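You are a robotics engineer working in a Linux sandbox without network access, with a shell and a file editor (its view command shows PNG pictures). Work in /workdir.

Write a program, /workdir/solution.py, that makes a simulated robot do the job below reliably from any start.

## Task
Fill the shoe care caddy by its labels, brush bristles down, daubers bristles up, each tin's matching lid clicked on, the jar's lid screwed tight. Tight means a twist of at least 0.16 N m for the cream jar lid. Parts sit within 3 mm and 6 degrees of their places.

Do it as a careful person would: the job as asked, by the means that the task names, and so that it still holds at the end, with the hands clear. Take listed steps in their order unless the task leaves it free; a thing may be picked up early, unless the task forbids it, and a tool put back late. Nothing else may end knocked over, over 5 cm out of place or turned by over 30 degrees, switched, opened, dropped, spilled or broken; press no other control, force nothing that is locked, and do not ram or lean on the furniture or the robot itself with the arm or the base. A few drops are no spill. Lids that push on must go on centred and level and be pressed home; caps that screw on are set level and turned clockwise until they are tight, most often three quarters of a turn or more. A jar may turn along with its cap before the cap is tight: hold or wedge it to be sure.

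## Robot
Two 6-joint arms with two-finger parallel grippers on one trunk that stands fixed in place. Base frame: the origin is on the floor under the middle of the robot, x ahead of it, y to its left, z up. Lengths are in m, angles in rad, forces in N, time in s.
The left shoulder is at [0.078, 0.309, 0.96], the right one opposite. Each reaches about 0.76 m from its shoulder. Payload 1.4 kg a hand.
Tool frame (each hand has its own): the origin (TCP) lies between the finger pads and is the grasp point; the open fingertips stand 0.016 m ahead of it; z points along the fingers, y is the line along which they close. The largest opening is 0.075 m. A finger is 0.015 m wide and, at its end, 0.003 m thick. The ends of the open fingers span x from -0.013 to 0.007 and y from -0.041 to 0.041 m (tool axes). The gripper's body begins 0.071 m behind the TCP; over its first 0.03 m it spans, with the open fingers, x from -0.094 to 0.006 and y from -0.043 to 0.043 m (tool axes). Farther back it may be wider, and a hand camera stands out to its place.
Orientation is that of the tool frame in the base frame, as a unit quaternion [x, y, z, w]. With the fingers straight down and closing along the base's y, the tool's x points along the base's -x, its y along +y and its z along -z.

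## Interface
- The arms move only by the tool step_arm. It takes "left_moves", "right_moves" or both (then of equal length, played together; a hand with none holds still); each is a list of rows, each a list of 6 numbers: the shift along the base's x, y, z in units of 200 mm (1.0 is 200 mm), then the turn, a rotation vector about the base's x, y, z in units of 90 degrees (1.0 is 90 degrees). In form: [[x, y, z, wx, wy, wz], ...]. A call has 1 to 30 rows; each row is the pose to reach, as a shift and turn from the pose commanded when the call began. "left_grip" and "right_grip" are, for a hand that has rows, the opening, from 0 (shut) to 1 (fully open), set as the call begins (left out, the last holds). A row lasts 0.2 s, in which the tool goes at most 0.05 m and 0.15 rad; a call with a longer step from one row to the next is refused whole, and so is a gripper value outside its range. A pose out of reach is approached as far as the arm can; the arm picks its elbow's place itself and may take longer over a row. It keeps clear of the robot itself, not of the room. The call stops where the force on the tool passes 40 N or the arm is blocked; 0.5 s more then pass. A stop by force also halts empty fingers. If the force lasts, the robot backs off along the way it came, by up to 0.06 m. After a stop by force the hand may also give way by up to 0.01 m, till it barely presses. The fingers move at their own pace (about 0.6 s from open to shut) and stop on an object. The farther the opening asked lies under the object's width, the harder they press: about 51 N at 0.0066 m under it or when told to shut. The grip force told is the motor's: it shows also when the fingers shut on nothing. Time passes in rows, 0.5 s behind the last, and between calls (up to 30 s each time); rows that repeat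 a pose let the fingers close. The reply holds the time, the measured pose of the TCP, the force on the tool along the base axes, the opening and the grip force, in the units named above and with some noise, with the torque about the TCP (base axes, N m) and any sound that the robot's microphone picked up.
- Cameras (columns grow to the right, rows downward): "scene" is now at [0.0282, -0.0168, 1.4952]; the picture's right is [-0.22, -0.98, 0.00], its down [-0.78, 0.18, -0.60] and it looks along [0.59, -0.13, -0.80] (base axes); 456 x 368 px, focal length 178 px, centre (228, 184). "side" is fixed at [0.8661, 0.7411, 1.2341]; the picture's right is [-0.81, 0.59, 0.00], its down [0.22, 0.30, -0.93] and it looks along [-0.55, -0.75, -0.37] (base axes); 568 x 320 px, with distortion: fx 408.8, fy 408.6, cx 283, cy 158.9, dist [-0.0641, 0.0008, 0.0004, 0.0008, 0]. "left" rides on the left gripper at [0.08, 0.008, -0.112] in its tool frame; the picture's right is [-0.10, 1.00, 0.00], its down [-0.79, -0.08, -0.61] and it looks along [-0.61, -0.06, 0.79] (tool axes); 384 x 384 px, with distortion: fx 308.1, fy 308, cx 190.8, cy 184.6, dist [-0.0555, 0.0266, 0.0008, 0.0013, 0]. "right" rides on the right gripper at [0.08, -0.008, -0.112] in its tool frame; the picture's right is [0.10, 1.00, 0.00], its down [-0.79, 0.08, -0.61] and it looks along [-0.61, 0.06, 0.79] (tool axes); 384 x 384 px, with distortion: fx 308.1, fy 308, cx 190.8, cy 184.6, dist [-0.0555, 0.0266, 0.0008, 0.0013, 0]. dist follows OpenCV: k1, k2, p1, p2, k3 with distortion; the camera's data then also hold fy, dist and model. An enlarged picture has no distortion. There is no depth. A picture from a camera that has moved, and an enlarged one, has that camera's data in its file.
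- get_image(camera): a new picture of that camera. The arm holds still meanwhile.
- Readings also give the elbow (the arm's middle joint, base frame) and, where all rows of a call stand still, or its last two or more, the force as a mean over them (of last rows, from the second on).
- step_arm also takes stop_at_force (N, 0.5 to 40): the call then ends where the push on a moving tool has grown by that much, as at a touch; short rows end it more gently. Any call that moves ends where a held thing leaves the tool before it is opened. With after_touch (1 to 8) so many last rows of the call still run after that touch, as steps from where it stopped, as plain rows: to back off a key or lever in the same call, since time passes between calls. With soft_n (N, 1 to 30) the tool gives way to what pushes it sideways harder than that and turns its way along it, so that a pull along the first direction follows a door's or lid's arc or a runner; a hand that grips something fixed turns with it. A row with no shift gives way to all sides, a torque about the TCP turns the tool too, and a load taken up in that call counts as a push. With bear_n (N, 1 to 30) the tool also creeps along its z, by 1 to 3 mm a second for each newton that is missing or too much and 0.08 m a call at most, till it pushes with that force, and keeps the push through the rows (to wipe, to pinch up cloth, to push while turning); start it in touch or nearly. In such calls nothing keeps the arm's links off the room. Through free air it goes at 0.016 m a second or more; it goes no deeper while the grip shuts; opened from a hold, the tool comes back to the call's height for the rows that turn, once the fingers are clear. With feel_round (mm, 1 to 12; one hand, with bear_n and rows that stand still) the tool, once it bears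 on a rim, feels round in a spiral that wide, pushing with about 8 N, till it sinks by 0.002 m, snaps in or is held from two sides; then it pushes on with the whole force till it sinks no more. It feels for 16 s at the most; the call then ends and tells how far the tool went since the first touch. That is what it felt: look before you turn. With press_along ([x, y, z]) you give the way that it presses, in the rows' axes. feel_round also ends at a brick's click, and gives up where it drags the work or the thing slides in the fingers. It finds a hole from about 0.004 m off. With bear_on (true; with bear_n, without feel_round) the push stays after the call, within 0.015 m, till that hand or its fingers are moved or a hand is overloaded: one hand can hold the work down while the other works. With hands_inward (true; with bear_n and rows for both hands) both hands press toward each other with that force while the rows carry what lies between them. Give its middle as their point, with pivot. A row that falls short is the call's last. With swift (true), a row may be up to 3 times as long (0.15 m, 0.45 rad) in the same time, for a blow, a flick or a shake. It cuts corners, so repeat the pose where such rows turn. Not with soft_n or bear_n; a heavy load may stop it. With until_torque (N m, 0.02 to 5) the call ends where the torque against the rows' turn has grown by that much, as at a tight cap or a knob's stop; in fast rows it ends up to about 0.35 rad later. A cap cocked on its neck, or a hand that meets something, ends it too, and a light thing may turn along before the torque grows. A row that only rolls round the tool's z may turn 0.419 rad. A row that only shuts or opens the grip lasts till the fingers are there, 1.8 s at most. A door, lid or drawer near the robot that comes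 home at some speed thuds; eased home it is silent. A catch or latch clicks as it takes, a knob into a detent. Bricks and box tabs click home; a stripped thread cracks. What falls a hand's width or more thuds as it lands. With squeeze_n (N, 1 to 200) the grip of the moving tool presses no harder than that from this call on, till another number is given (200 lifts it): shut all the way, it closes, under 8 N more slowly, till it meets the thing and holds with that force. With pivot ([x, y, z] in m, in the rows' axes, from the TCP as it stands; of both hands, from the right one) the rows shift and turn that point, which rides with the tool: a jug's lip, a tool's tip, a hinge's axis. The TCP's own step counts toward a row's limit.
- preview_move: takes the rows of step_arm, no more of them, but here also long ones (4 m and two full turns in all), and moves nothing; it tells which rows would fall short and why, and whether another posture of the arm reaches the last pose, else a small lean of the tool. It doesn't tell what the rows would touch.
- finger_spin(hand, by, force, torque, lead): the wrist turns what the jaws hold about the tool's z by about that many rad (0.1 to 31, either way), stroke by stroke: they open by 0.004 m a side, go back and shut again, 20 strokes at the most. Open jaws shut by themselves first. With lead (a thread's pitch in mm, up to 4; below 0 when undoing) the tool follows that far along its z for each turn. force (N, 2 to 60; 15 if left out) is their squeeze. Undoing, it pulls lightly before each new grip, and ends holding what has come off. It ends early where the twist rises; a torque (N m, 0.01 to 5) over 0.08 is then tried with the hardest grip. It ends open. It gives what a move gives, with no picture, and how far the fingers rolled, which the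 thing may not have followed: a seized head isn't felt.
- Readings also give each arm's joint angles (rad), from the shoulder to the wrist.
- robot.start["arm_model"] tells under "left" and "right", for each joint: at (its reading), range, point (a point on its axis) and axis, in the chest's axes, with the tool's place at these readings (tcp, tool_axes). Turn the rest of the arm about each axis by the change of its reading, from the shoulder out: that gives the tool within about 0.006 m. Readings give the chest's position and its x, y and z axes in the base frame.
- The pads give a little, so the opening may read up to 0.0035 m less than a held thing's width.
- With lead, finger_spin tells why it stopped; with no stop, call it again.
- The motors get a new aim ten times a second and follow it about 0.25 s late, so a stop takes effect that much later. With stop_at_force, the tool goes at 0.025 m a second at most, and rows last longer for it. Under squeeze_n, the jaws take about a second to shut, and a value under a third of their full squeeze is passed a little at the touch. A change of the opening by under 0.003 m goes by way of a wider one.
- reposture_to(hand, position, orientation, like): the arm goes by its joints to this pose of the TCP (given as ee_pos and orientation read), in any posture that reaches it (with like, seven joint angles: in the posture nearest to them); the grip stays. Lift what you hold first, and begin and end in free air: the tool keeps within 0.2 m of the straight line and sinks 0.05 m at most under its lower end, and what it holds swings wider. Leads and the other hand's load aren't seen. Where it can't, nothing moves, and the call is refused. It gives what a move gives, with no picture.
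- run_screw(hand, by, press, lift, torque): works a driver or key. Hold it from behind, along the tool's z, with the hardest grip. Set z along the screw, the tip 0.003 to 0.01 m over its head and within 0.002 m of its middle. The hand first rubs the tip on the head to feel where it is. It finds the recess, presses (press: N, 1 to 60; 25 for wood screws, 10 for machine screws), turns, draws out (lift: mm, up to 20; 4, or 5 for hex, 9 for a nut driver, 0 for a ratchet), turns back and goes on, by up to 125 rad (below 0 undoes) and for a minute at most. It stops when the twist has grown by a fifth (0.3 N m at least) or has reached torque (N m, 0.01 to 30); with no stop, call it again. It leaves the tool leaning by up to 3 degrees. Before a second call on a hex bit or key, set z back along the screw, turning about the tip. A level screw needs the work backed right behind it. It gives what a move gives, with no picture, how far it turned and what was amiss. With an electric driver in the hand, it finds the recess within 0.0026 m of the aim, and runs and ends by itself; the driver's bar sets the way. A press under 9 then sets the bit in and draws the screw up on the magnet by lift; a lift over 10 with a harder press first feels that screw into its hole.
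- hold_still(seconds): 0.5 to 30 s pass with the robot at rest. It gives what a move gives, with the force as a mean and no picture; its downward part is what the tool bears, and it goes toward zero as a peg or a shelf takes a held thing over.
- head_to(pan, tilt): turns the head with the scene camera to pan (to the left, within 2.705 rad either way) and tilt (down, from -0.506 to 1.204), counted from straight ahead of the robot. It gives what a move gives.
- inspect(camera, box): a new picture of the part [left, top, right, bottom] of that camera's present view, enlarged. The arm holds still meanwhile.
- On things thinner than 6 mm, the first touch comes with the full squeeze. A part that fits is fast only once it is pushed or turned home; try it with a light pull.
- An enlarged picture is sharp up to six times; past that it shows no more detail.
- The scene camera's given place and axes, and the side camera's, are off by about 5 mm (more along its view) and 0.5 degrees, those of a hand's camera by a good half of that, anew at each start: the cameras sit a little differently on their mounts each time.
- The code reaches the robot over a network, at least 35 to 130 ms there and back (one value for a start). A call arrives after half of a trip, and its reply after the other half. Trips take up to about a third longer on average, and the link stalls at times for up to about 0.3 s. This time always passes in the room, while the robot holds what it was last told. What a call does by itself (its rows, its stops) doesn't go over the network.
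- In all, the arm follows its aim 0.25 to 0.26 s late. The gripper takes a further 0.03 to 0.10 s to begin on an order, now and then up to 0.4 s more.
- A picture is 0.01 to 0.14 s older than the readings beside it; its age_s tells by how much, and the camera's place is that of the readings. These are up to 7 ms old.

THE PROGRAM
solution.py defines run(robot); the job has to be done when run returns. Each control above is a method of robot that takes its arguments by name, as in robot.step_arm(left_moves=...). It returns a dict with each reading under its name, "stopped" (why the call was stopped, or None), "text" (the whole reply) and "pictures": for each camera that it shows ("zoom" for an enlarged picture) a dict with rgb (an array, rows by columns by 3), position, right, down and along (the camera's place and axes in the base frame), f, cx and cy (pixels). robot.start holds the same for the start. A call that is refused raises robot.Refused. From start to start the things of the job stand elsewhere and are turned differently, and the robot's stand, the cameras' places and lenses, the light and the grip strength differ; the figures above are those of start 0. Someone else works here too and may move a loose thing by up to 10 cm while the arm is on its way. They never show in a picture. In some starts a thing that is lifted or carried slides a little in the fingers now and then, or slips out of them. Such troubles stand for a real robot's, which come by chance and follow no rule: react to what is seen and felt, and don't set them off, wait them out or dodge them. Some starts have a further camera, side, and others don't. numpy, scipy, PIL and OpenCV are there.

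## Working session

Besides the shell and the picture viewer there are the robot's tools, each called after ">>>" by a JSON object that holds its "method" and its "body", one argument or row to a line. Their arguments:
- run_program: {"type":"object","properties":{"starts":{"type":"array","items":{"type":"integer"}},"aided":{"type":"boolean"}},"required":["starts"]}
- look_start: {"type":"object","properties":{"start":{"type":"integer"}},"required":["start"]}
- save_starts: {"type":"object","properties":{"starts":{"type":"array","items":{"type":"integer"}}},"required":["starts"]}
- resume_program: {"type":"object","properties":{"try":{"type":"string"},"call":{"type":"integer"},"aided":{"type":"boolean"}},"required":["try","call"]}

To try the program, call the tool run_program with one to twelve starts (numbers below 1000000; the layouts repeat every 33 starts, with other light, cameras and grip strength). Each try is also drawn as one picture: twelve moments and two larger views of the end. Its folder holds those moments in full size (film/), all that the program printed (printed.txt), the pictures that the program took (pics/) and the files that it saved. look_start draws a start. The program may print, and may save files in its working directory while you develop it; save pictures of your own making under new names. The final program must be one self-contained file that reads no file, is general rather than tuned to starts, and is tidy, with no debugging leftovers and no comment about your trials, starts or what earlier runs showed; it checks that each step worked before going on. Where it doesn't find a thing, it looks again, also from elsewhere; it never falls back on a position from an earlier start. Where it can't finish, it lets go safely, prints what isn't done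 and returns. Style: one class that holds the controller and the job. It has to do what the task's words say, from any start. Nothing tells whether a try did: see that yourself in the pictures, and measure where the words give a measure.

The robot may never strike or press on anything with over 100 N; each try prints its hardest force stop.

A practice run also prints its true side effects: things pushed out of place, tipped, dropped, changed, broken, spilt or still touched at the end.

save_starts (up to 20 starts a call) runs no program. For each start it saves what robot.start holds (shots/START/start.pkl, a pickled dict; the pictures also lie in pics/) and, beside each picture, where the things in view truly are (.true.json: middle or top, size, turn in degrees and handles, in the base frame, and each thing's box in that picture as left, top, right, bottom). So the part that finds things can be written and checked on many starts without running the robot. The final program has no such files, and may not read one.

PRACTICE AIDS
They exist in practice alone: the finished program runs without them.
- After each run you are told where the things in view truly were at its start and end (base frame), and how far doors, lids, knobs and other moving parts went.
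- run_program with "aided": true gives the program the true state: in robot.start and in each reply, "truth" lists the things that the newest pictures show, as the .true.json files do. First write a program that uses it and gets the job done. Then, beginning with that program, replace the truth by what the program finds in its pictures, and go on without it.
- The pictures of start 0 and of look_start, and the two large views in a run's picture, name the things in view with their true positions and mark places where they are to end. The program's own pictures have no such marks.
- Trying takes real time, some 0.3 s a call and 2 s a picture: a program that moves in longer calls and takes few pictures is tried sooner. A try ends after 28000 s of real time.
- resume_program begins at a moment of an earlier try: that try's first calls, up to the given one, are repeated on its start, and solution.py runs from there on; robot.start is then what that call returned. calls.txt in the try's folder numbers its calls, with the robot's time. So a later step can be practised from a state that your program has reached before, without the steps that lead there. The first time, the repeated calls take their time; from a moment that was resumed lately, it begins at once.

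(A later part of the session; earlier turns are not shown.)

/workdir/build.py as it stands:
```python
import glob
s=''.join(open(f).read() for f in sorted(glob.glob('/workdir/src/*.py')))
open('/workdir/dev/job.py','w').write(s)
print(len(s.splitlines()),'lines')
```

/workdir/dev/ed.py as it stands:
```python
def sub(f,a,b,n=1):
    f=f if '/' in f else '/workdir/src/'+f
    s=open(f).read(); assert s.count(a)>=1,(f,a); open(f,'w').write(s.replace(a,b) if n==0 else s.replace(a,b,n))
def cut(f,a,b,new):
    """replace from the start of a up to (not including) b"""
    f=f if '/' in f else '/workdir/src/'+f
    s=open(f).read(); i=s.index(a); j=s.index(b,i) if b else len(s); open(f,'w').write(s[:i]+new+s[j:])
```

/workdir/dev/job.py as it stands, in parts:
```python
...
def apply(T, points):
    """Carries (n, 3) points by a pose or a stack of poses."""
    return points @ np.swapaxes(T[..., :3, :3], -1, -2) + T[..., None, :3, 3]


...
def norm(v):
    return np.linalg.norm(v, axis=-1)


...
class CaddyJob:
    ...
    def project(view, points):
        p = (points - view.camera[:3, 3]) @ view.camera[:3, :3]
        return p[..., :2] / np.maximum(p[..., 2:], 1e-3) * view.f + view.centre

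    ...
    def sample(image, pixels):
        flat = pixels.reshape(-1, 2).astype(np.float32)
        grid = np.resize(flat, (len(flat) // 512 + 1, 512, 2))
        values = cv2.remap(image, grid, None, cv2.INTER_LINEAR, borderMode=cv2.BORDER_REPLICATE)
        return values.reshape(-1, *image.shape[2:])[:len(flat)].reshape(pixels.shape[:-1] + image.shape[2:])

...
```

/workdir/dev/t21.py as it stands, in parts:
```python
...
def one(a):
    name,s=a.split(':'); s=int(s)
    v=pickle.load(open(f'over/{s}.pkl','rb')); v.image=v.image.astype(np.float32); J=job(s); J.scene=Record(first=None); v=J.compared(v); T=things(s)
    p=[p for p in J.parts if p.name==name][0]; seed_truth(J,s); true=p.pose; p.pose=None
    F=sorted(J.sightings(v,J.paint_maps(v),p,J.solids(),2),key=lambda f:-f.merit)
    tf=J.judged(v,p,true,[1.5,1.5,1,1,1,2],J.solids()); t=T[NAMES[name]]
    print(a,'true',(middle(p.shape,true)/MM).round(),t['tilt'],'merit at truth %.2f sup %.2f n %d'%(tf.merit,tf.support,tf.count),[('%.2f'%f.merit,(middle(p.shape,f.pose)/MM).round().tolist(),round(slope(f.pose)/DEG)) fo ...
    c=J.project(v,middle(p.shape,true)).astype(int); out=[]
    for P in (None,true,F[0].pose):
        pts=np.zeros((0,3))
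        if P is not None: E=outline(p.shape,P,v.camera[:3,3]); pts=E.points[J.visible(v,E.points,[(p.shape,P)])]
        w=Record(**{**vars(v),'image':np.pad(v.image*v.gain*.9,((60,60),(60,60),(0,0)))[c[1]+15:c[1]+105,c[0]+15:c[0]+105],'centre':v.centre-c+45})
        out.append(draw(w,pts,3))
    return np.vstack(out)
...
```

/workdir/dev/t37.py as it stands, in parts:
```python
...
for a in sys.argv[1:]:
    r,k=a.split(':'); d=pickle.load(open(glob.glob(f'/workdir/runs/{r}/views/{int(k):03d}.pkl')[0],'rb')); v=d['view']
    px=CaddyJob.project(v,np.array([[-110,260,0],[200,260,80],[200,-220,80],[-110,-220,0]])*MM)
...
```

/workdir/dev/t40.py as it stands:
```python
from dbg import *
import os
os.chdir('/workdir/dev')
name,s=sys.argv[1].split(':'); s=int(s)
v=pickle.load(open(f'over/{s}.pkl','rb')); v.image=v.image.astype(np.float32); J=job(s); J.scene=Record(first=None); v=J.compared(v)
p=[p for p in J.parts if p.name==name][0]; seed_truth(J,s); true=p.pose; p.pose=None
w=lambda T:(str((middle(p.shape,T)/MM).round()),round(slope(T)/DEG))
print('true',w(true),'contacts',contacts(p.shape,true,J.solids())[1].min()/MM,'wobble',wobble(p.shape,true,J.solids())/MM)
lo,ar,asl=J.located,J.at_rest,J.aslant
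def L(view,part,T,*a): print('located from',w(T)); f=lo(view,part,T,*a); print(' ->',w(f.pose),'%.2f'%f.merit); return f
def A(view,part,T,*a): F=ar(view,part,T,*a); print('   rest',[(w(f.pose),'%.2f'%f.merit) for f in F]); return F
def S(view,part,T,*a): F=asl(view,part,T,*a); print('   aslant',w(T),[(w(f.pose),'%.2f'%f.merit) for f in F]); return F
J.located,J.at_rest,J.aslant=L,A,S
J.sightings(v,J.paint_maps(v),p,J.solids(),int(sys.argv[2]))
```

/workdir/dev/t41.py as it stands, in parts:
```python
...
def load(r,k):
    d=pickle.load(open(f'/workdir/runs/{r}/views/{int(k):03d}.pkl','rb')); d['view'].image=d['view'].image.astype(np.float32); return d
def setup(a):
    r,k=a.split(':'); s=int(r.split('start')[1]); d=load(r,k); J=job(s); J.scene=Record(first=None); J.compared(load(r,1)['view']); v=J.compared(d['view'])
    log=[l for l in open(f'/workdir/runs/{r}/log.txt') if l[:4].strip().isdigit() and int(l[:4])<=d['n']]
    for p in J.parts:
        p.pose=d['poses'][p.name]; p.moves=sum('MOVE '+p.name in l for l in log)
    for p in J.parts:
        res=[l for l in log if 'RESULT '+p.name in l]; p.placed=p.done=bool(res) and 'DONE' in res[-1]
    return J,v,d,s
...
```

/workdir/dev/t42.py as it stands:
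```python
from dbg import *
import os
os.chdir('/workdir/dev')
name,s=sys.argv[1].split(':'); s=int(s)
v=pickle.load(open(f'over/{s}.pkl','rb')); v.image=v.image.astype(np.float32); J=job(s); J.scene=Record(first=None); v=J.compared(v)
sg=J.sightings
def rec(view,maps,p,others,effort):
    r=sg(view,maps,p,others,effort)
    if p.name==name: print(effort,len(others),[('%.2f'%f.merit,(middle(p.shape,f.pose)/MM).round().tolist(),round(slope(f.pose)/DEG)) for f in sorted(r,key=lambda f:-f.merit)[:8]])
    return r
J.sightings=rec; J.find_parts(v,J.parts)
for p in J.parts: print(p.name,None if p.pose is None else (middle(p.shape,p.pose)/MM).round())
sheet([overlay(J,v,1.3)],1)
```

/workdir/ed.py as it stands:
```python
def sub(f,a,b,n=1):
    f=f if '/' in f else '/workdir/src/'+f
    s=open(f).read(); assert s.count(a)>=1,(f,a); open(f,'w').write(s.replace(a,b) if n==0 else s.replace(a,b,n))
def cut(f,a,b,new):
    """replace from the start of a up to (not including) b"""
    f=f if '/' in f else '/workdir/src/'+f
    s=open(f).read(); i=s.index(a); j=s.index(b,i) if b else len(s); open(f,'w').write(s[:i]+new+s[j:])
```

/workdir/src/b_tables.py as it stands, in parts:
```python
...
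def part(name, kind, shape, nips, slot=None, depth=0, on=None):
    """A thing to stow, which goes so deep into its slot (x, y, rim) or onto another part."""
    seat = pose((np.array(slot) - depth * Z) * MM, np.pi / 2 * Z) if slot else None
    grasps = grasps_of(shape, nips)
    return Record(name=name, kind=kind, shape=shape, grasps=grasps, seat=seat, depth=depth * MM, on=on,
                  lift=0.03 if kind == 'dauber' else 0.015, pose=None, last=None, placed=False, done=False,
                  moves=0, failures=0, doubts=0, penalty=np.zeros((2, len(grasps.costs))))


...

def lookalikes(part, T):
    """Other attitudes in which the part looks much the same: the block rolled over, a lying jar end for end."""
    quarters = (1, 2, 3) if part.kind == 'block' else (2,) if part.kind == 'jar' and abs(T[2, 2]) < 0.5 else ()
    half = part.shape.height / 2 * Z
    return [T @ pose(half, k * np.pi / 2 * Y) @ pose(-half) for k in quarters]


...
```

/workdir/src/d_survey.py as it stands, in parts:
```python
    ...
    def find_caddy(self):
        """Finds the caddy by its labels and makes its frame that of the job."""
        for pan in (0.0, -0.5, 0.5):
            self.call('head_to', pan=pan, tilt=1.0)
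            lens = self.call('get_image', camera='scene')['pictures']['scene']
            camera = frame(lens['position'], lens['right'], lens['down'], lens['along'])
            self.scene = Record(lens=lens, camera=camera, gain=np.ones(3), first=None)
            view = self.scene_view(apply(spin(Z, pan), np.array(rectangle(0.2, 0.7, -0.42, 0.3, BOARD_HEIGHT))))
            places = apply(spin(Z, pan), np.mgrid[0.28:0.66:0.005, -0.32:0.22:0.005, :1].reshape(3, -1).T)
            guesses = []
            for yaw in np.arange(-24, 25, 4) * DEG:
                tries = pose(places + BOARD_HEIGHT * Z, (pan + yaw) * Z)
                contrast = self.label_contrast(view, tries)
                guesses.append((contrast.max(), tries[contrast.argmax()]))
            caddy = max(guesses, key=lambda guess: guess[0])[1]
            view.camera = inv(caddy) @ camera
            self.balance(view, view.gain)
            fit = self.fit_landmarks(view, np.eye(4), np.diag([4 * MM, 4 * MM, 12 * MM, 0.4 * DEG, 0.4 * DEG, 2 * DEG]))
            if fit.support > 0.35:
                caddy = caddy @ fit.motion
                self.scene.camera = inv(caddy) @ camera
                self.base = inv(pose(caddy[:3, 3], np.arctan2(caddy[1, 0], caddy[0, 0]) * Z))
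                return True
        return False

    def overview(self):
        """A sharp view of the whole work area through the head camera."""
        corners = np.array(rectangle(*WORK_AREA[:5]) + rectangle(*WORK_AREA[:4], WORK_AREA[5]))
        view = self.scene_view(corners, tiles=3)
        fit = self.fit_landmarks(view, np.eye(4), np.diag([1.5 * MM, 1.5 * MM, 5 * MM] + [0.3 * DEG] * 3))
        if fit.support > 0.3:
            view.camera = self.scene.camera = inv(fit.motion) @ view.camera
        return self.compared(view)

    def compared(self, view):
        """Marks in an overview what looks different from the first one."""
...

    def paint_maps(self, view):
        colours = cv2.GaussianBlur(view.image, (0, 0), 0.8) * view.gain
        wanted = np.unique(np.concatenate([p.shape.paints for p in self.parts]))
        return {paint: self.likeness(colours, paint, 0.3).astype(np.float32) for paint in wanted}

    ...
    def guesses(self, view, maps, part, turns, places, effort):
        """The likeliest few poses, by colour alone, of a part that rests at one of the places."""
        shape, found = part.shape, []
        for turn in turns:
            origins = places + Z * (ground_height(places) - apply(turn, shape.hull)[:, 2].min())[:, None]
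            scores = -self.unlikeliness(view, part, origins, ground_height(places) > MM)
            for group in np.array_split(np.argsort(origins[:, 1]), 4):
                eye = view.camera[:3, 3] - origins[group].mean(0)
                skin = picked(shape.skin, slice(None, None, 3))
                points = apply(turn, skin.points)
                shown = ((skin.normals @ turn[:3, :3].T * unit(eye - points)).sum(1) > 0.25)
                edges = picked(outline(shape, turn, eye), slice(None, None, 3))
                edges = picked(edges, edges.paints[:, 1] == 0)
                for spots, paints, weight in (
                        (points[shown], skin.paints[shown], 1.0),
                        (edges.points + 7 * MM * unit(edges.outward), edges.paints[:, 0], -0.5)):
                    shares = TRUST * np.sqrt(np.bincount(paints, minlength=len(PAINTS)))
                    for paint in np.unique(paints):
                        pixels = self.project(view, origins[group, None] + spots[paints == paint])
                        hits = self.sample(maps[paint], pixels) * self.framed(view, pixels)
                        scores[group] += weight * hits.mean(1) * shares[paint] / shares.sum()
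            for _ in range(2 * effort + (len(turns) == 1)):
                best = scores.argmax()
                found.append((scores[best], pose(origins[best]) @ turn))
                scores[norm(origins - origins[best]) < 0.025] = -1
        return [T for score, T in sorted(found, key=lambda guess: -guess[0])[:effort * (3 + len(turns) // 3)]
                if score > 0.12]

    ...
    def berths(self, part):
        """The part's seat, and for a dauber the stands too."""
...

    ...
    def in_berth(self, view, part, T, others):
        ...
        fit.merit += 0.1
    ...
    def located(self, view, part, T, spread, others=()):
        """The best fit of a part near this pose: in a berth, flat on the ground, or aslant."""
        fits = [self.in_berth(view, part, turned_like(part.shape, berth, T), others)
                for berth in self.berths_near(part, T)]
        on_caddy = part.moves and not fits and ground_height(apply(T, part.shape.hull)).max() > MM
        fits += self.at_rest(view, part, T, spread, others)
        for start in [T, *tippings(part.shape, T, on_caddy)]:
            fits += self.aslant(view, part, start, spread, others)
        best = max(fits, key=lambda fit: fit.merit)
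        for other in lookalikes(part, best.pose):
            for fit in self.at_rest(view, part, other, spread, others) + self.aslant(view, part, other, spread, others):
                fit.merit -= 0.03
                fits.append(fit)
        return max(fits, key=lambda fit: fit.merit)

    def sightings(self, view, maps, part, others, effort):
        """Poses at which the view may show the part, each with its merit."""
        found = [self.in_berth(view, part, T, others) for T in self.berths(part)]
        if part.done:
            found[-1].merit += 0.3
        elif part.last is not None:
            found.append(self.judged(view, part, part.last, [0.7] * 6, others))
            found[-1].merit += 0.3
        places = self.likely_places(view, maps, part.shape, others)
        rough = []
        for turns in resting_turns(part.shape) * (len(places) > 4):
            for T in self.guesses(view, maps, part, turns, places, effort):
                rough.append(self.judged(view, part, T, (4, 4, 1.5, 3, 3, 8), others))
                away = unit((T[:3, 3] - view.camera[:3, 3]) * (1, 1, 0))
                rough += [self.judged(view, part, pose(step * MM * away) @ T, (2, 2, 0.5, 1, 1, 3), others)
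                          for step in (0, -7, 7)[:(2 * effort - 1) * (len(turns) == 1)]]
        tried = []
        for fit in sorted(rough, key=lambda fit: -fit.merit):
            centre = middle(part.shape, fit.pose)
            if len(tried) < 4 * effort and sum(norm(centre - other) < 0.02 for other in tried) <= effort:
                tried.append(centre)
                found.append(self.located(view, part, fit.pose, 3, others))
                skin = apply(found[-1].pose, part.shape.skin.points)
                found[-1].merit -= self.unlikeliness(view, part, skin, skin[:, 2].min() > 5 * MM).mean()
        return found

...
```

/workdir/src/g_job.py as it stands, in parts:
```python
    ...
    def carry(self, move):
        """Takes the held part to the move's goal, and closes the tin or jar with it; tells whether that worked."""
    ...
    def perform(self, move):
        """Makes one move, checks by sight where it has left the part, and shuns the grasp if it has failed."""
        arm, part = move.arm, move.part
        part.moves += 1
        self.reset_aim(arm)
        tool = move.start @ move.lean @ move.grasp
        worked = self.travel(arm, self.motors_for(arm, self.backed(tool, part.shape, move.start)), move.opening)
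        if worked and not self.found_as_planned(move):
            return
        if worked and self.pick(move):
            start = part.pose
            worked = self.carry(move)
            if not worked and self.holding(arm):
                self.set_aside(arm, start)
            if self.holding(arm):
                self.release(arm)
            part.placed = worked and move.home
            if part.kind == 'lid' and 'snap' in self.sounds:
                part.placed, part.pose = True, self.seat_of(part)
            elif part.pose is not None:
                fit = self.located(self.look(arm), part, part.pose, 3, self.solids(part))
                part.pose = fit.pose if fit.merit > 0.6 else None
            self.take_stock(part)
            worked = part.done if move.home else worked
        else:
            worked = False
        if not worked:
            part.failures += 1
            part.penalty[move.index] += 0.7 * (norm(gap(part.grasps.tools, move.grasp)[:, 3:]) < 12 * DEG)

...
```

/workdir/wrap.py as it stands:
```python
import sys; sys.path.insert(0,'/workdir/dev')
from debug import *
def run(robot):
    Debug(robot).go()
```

```bash
cd /workdir && python - <<'E'
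from ed import *
sub('d_survey.py',"gain=np.ones(3), first=None)","gain=np.ones(3), view=None)")
cut('d_survey.py','        return self.compared(view)','    def paint_maps(','''        self.scene.view = view
        return view

    def sameness(self, view, part):
        """A map of what looks as it did when the part was last picked up, or else at the first overview."""
        if view.hand:
            return np.zeros(view.image.shape[:2], np.float32)
        old = part.before = part.before or view
        grid = np.stack(np.meshgrid(*map(np.arange, view.image.shape[1::-1])), -1)
        then = self.sample(old.image, (grid - view.centre) * old.f / view.f + old.centre) * old.gain
        now, then = (cv2.GaussianBlur(image.astype(np.float32), (0, 0), 1.2) for image in (view.image * view.gain, then))
        return cv2.blur(np.clip(2 - norm(now - then) / (norm(then) + 60) / 0.06, 0, 1), (9, 9))

    def unlikeliness(self, view, maps, part, points, aloft):
        """How unlikely the part is where nothing has changed: up on other things, or anywhere once it was picked up."""
        return (0.2 * aloft + 0.3 * part.picked) * self.sample(maps['same'], self.project(view, points))

''')
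sub('d_survey.py',"self.unlikeliness(view, part, origins,","self.unlikeliness(view, maps, part, origins,")
sub('d_survey.py',"self.unlikeliness(view, part, skin,","self.unlikeliness(view, maps, part, skin,")
sub('d_survey.py',"""        found = [self.in_berth(view, part, T, others) for T in self.berths(part)]
        if part.done:
""","""        maps = {**maps, 'same': self.sameness(view, part)}
        found = [self.in_berth(view, part, T, others) for T in self.berths(part)]
        for fit in found[:len(found) - part.placed]:
            fit.merit -= self.unlikeliness(view, maps, part, apply(fit.pose, part.shape.skin.points), False).mean()
        if part.done:
""")
sub('d_survey.py',"on_caddy = part.moves and not fits","on_caddy = part.picked and not fits")
sub('b_tables.py',"pose=None, last=None, placed=False, done=False,\n                  moves=0,","pose=None, last=None, before=None, picked=False,\n                  placed=False, done=False, moves=0,")
sub('g_job.py',"""            start = part.pose
            worked = self.carry(move)
""","""            start, part.picked, part.before = part.pose, True, self.scene.view
            worked = self.carry(move)
""")
E
python build.py; cd dev; sed -i "s/ J.scene=Record(first=None); v=J.compared(v);//; s/; J.scene=Record(first=None); v=J.compared(v)$//" t5.py t21.py t40.py t42.py
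python - <<'E'
import sys; sys.path.insert(0,'/workdir')
from ed import *
sub('/workdir/dev/t41.py',"J.scene=Record(first=None); J.compared(load(r,1)['view']); v=J.compared(d['view'])","v=d['view']")
sub('/workdir/dev/t41.py',"    for p in J.parts:\n        res=","""    overs=[load(r,j) for j in range(1,int(k)) if pickle.load(open(f'/workdir/runs/{r}/views/{j:03d}.pkl','rb'))['tag']=='overview']
    for p in J.parts:
        cur=None; n=None
        for l in log:
            if 'MOVE ' in l: cur=p.name in l
            if ' pick True' in l and cur: n=int(l[:4])
        p.picked=n is not None; p.before=[o for o in overs if o['n']<=n][-1]['view'] if n else overs[0]['view']
        res=""")
E
time python t41.py 049_start12:36 049_start26:24 049_start26:68 049_start8:23 049_start28:56 049_start3:99 049_start4:74 049_start10:13; cd ..; grep -h -B12 DROPPED runs/04[5678]*/log.txt | grep -e DROPPED -e 'pick True' -e ' hold ' -e follow| cut -c1-150
```

```text
1929 lines
049_start12:36 9s 
     black lid true [13. 38. 35.] t0 BAD e [-0.  0. -1.] t180 m 1.14 near 1.14
049_start26:24 17s 
     brush true [124.   3.  39.] t135 MISSING best 0.69 near 0.00
049_start26:68 11s 
     brush true [147. -13.   8.] t87 BAD e [-170.  201.   10.] t3 m 1.26 near 0.00
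     cream jar true [67. 43. 43.] t51 ok  e [ 1.  1. -1.] t51 m 1.43 near 1.43
049_start8:23 10s 
     brush true [  33. -209.   30.] t12 ok  e [-1. -0.  0.] t13 m 1.45 near 1.45
     black lid true [  70. -240.    8.] t0 BAD e [-145.  493.   11.] t7 m 0.92 near 0.00
049_start3:99 15s 
     white dauber true [33. 13. 77.] t0 ok  e [ 0. -1. -1.] t0 m 0.88 near 0.89
049_start28:56 23s 
     brown tin true [-36.  38.  24.] t0 ok  e [-0. -1. -0.] t0 m -1.00 near 1.42
     red lid true [ 2. 88. 34.] t171 MISSING best 0.37 near 0.00
     black dauber true [ 52. -75.  53.] t87 ok  e [ 2.  1. -1.] t86 m 1.03 near 1.03
049_start10:13 17s 
     suede block true [78. -5. 44.] t0 ok  e [ 0. -0. -0.] t0 m 1.45 near 1.45
     black tin true [-152.  225.   14.] t0 ok  e [-0.  1. -0.] t1 m 1.39 near 1.39
     cream jar true [ 40. 435.  15.] t0 ok  e [ 0.  1. -0.] t2 m 1.39 near 1.39
049_start4:74 22s 
     suede block true [ 64. -88.  59.] t0 ok  e [ 0. -0. -0.] t0 m 1.49 near 1.49
     black dauber true [  7. 122.  36.] t86 ok  e [-0.  2.  1.] t86 m 1.00 near 1.00
 103  221.0  follow right True dq [ 0.   0.  -0.1  0.2  0.  -0. ]
 109  236.6  follow left True dq [-0.2 -0.3  0.1  0.1 -0.7  0. ]
 113  241.9  pick True
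 116  246.5  follow left False dq [ -7.2 -29.5  38.5  -8.7   0.  -33.2]
 117  247.7  DROPPED black tin (-108.6 239.6 88.3 t179.8)
  69  166.4  follow right True dq [ 0.1 -0.1  0.3 -0.1  0.1 -0.1]
  75  177.1  follow left True dq [-0.1 -0.   0.4 -0.2 -0.  -0.3]
  79  182.7  pick True
  82  187.2  follow left False dq [-24.5 -53.2  65.  -20.3 -14.9 124.9]
  83  188.4  DROPPED black tin (-143.2 226.1 121.7 t170.8)
  75  166.0  follow right True dq [-0.  -0.1 -0.7  0.4 -0.2 -0.1]
  80  174.7  follow right True dq [ 0.3  0.6 -0.2  0.2 -0.6  0.2]
  85  181.0  pick True
  88  186.2  follow right False dq [ -21.8  -19.5   16.3   12.4   48.1 -196.6]
  89  187.4  DROPPED brush (23.2 -331.8 167.7 t156.2)
 207  379.6  follow right True dq [ 0.4 -0.6  0.3  0.3 -0.2  0.2]
 212  386.9  follow left True dq [ 0.3 -0.4  0.1  0.2 -0.1  0.2]
 217  393.3  pick True
 220  400.4  follow left False dq [-19.6 -15.1  10.2   8.2   5.5  16.8]
 221  401.6  DROPPED brown tin (9.2 212.4 139.6 t162.4)
real	1m5.418s
user	2m3.764s
sys	0m0.900s
```

View /workdir/v.png

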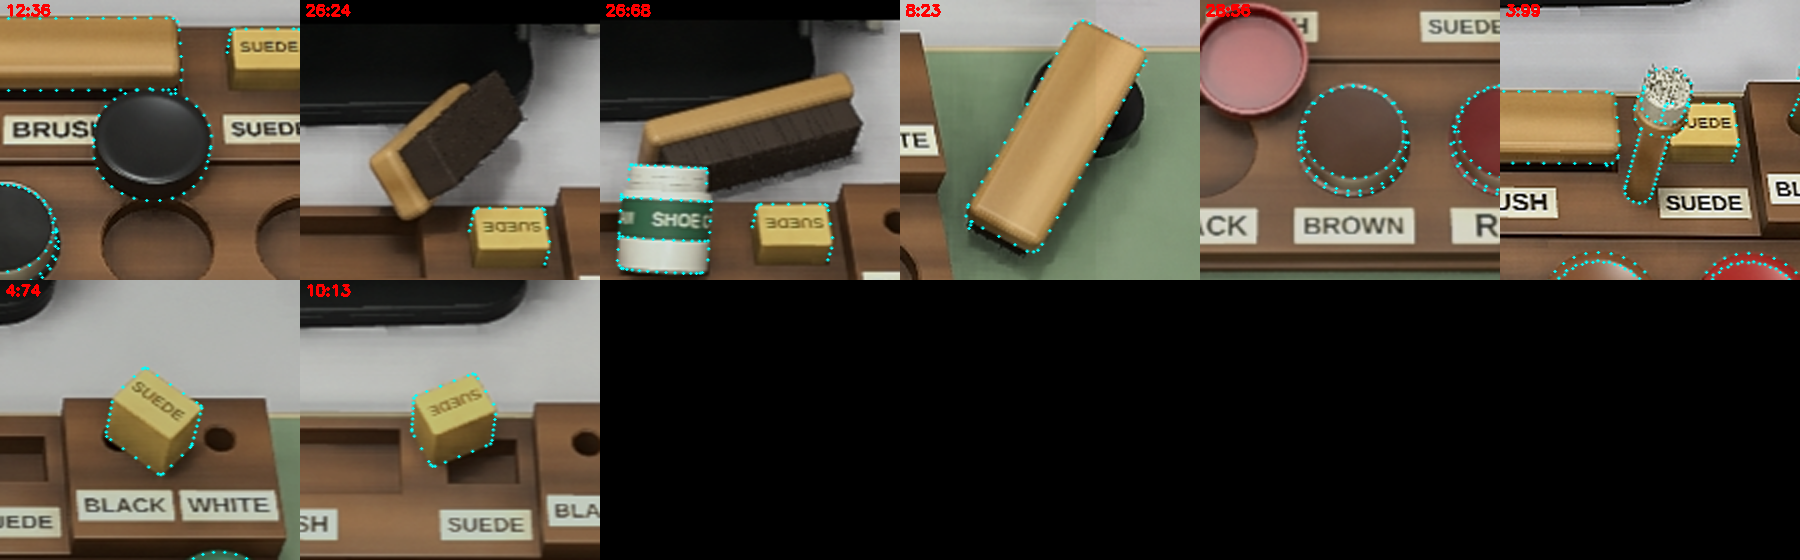

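```bash
cd /workdir && python - <<'E'
from ed import *
cut('b_tables.py','def lookalikes(','    half = part.shape.height','''def lookalikes(part, T):
    """Other attitudes in which the part looks much the same: the block rolled, a lying jar or a lid turned over."""
    over = part.kind == 'jar' and abs(T[2, 2]) < 0.5 or part.on is not None and T[2, 2] < 0
    quarters = (1, 2, 3) if part.kind == 'block' else (2,) if over else ()
''')
E
python build.py; cp wrap.py solution.py; ls runs | grep -E '^04[5-8]' | tr '\n' ' '
cp -r src bak/src_ctx11_start
```

```text
1930 lines
045_start15 045_start24 045_start27 045_start30 045_start79 045_start80 045_start84 045_start85 045_start87 045_start94 046_start30 047_start13 047_start16 047_start17 047_start18 047_start20 047_start21 047_start23 047_start25 047_start6 047_start60 047_start63 047_start9 048_start120 048_start128 048_start130 048_start131 
```

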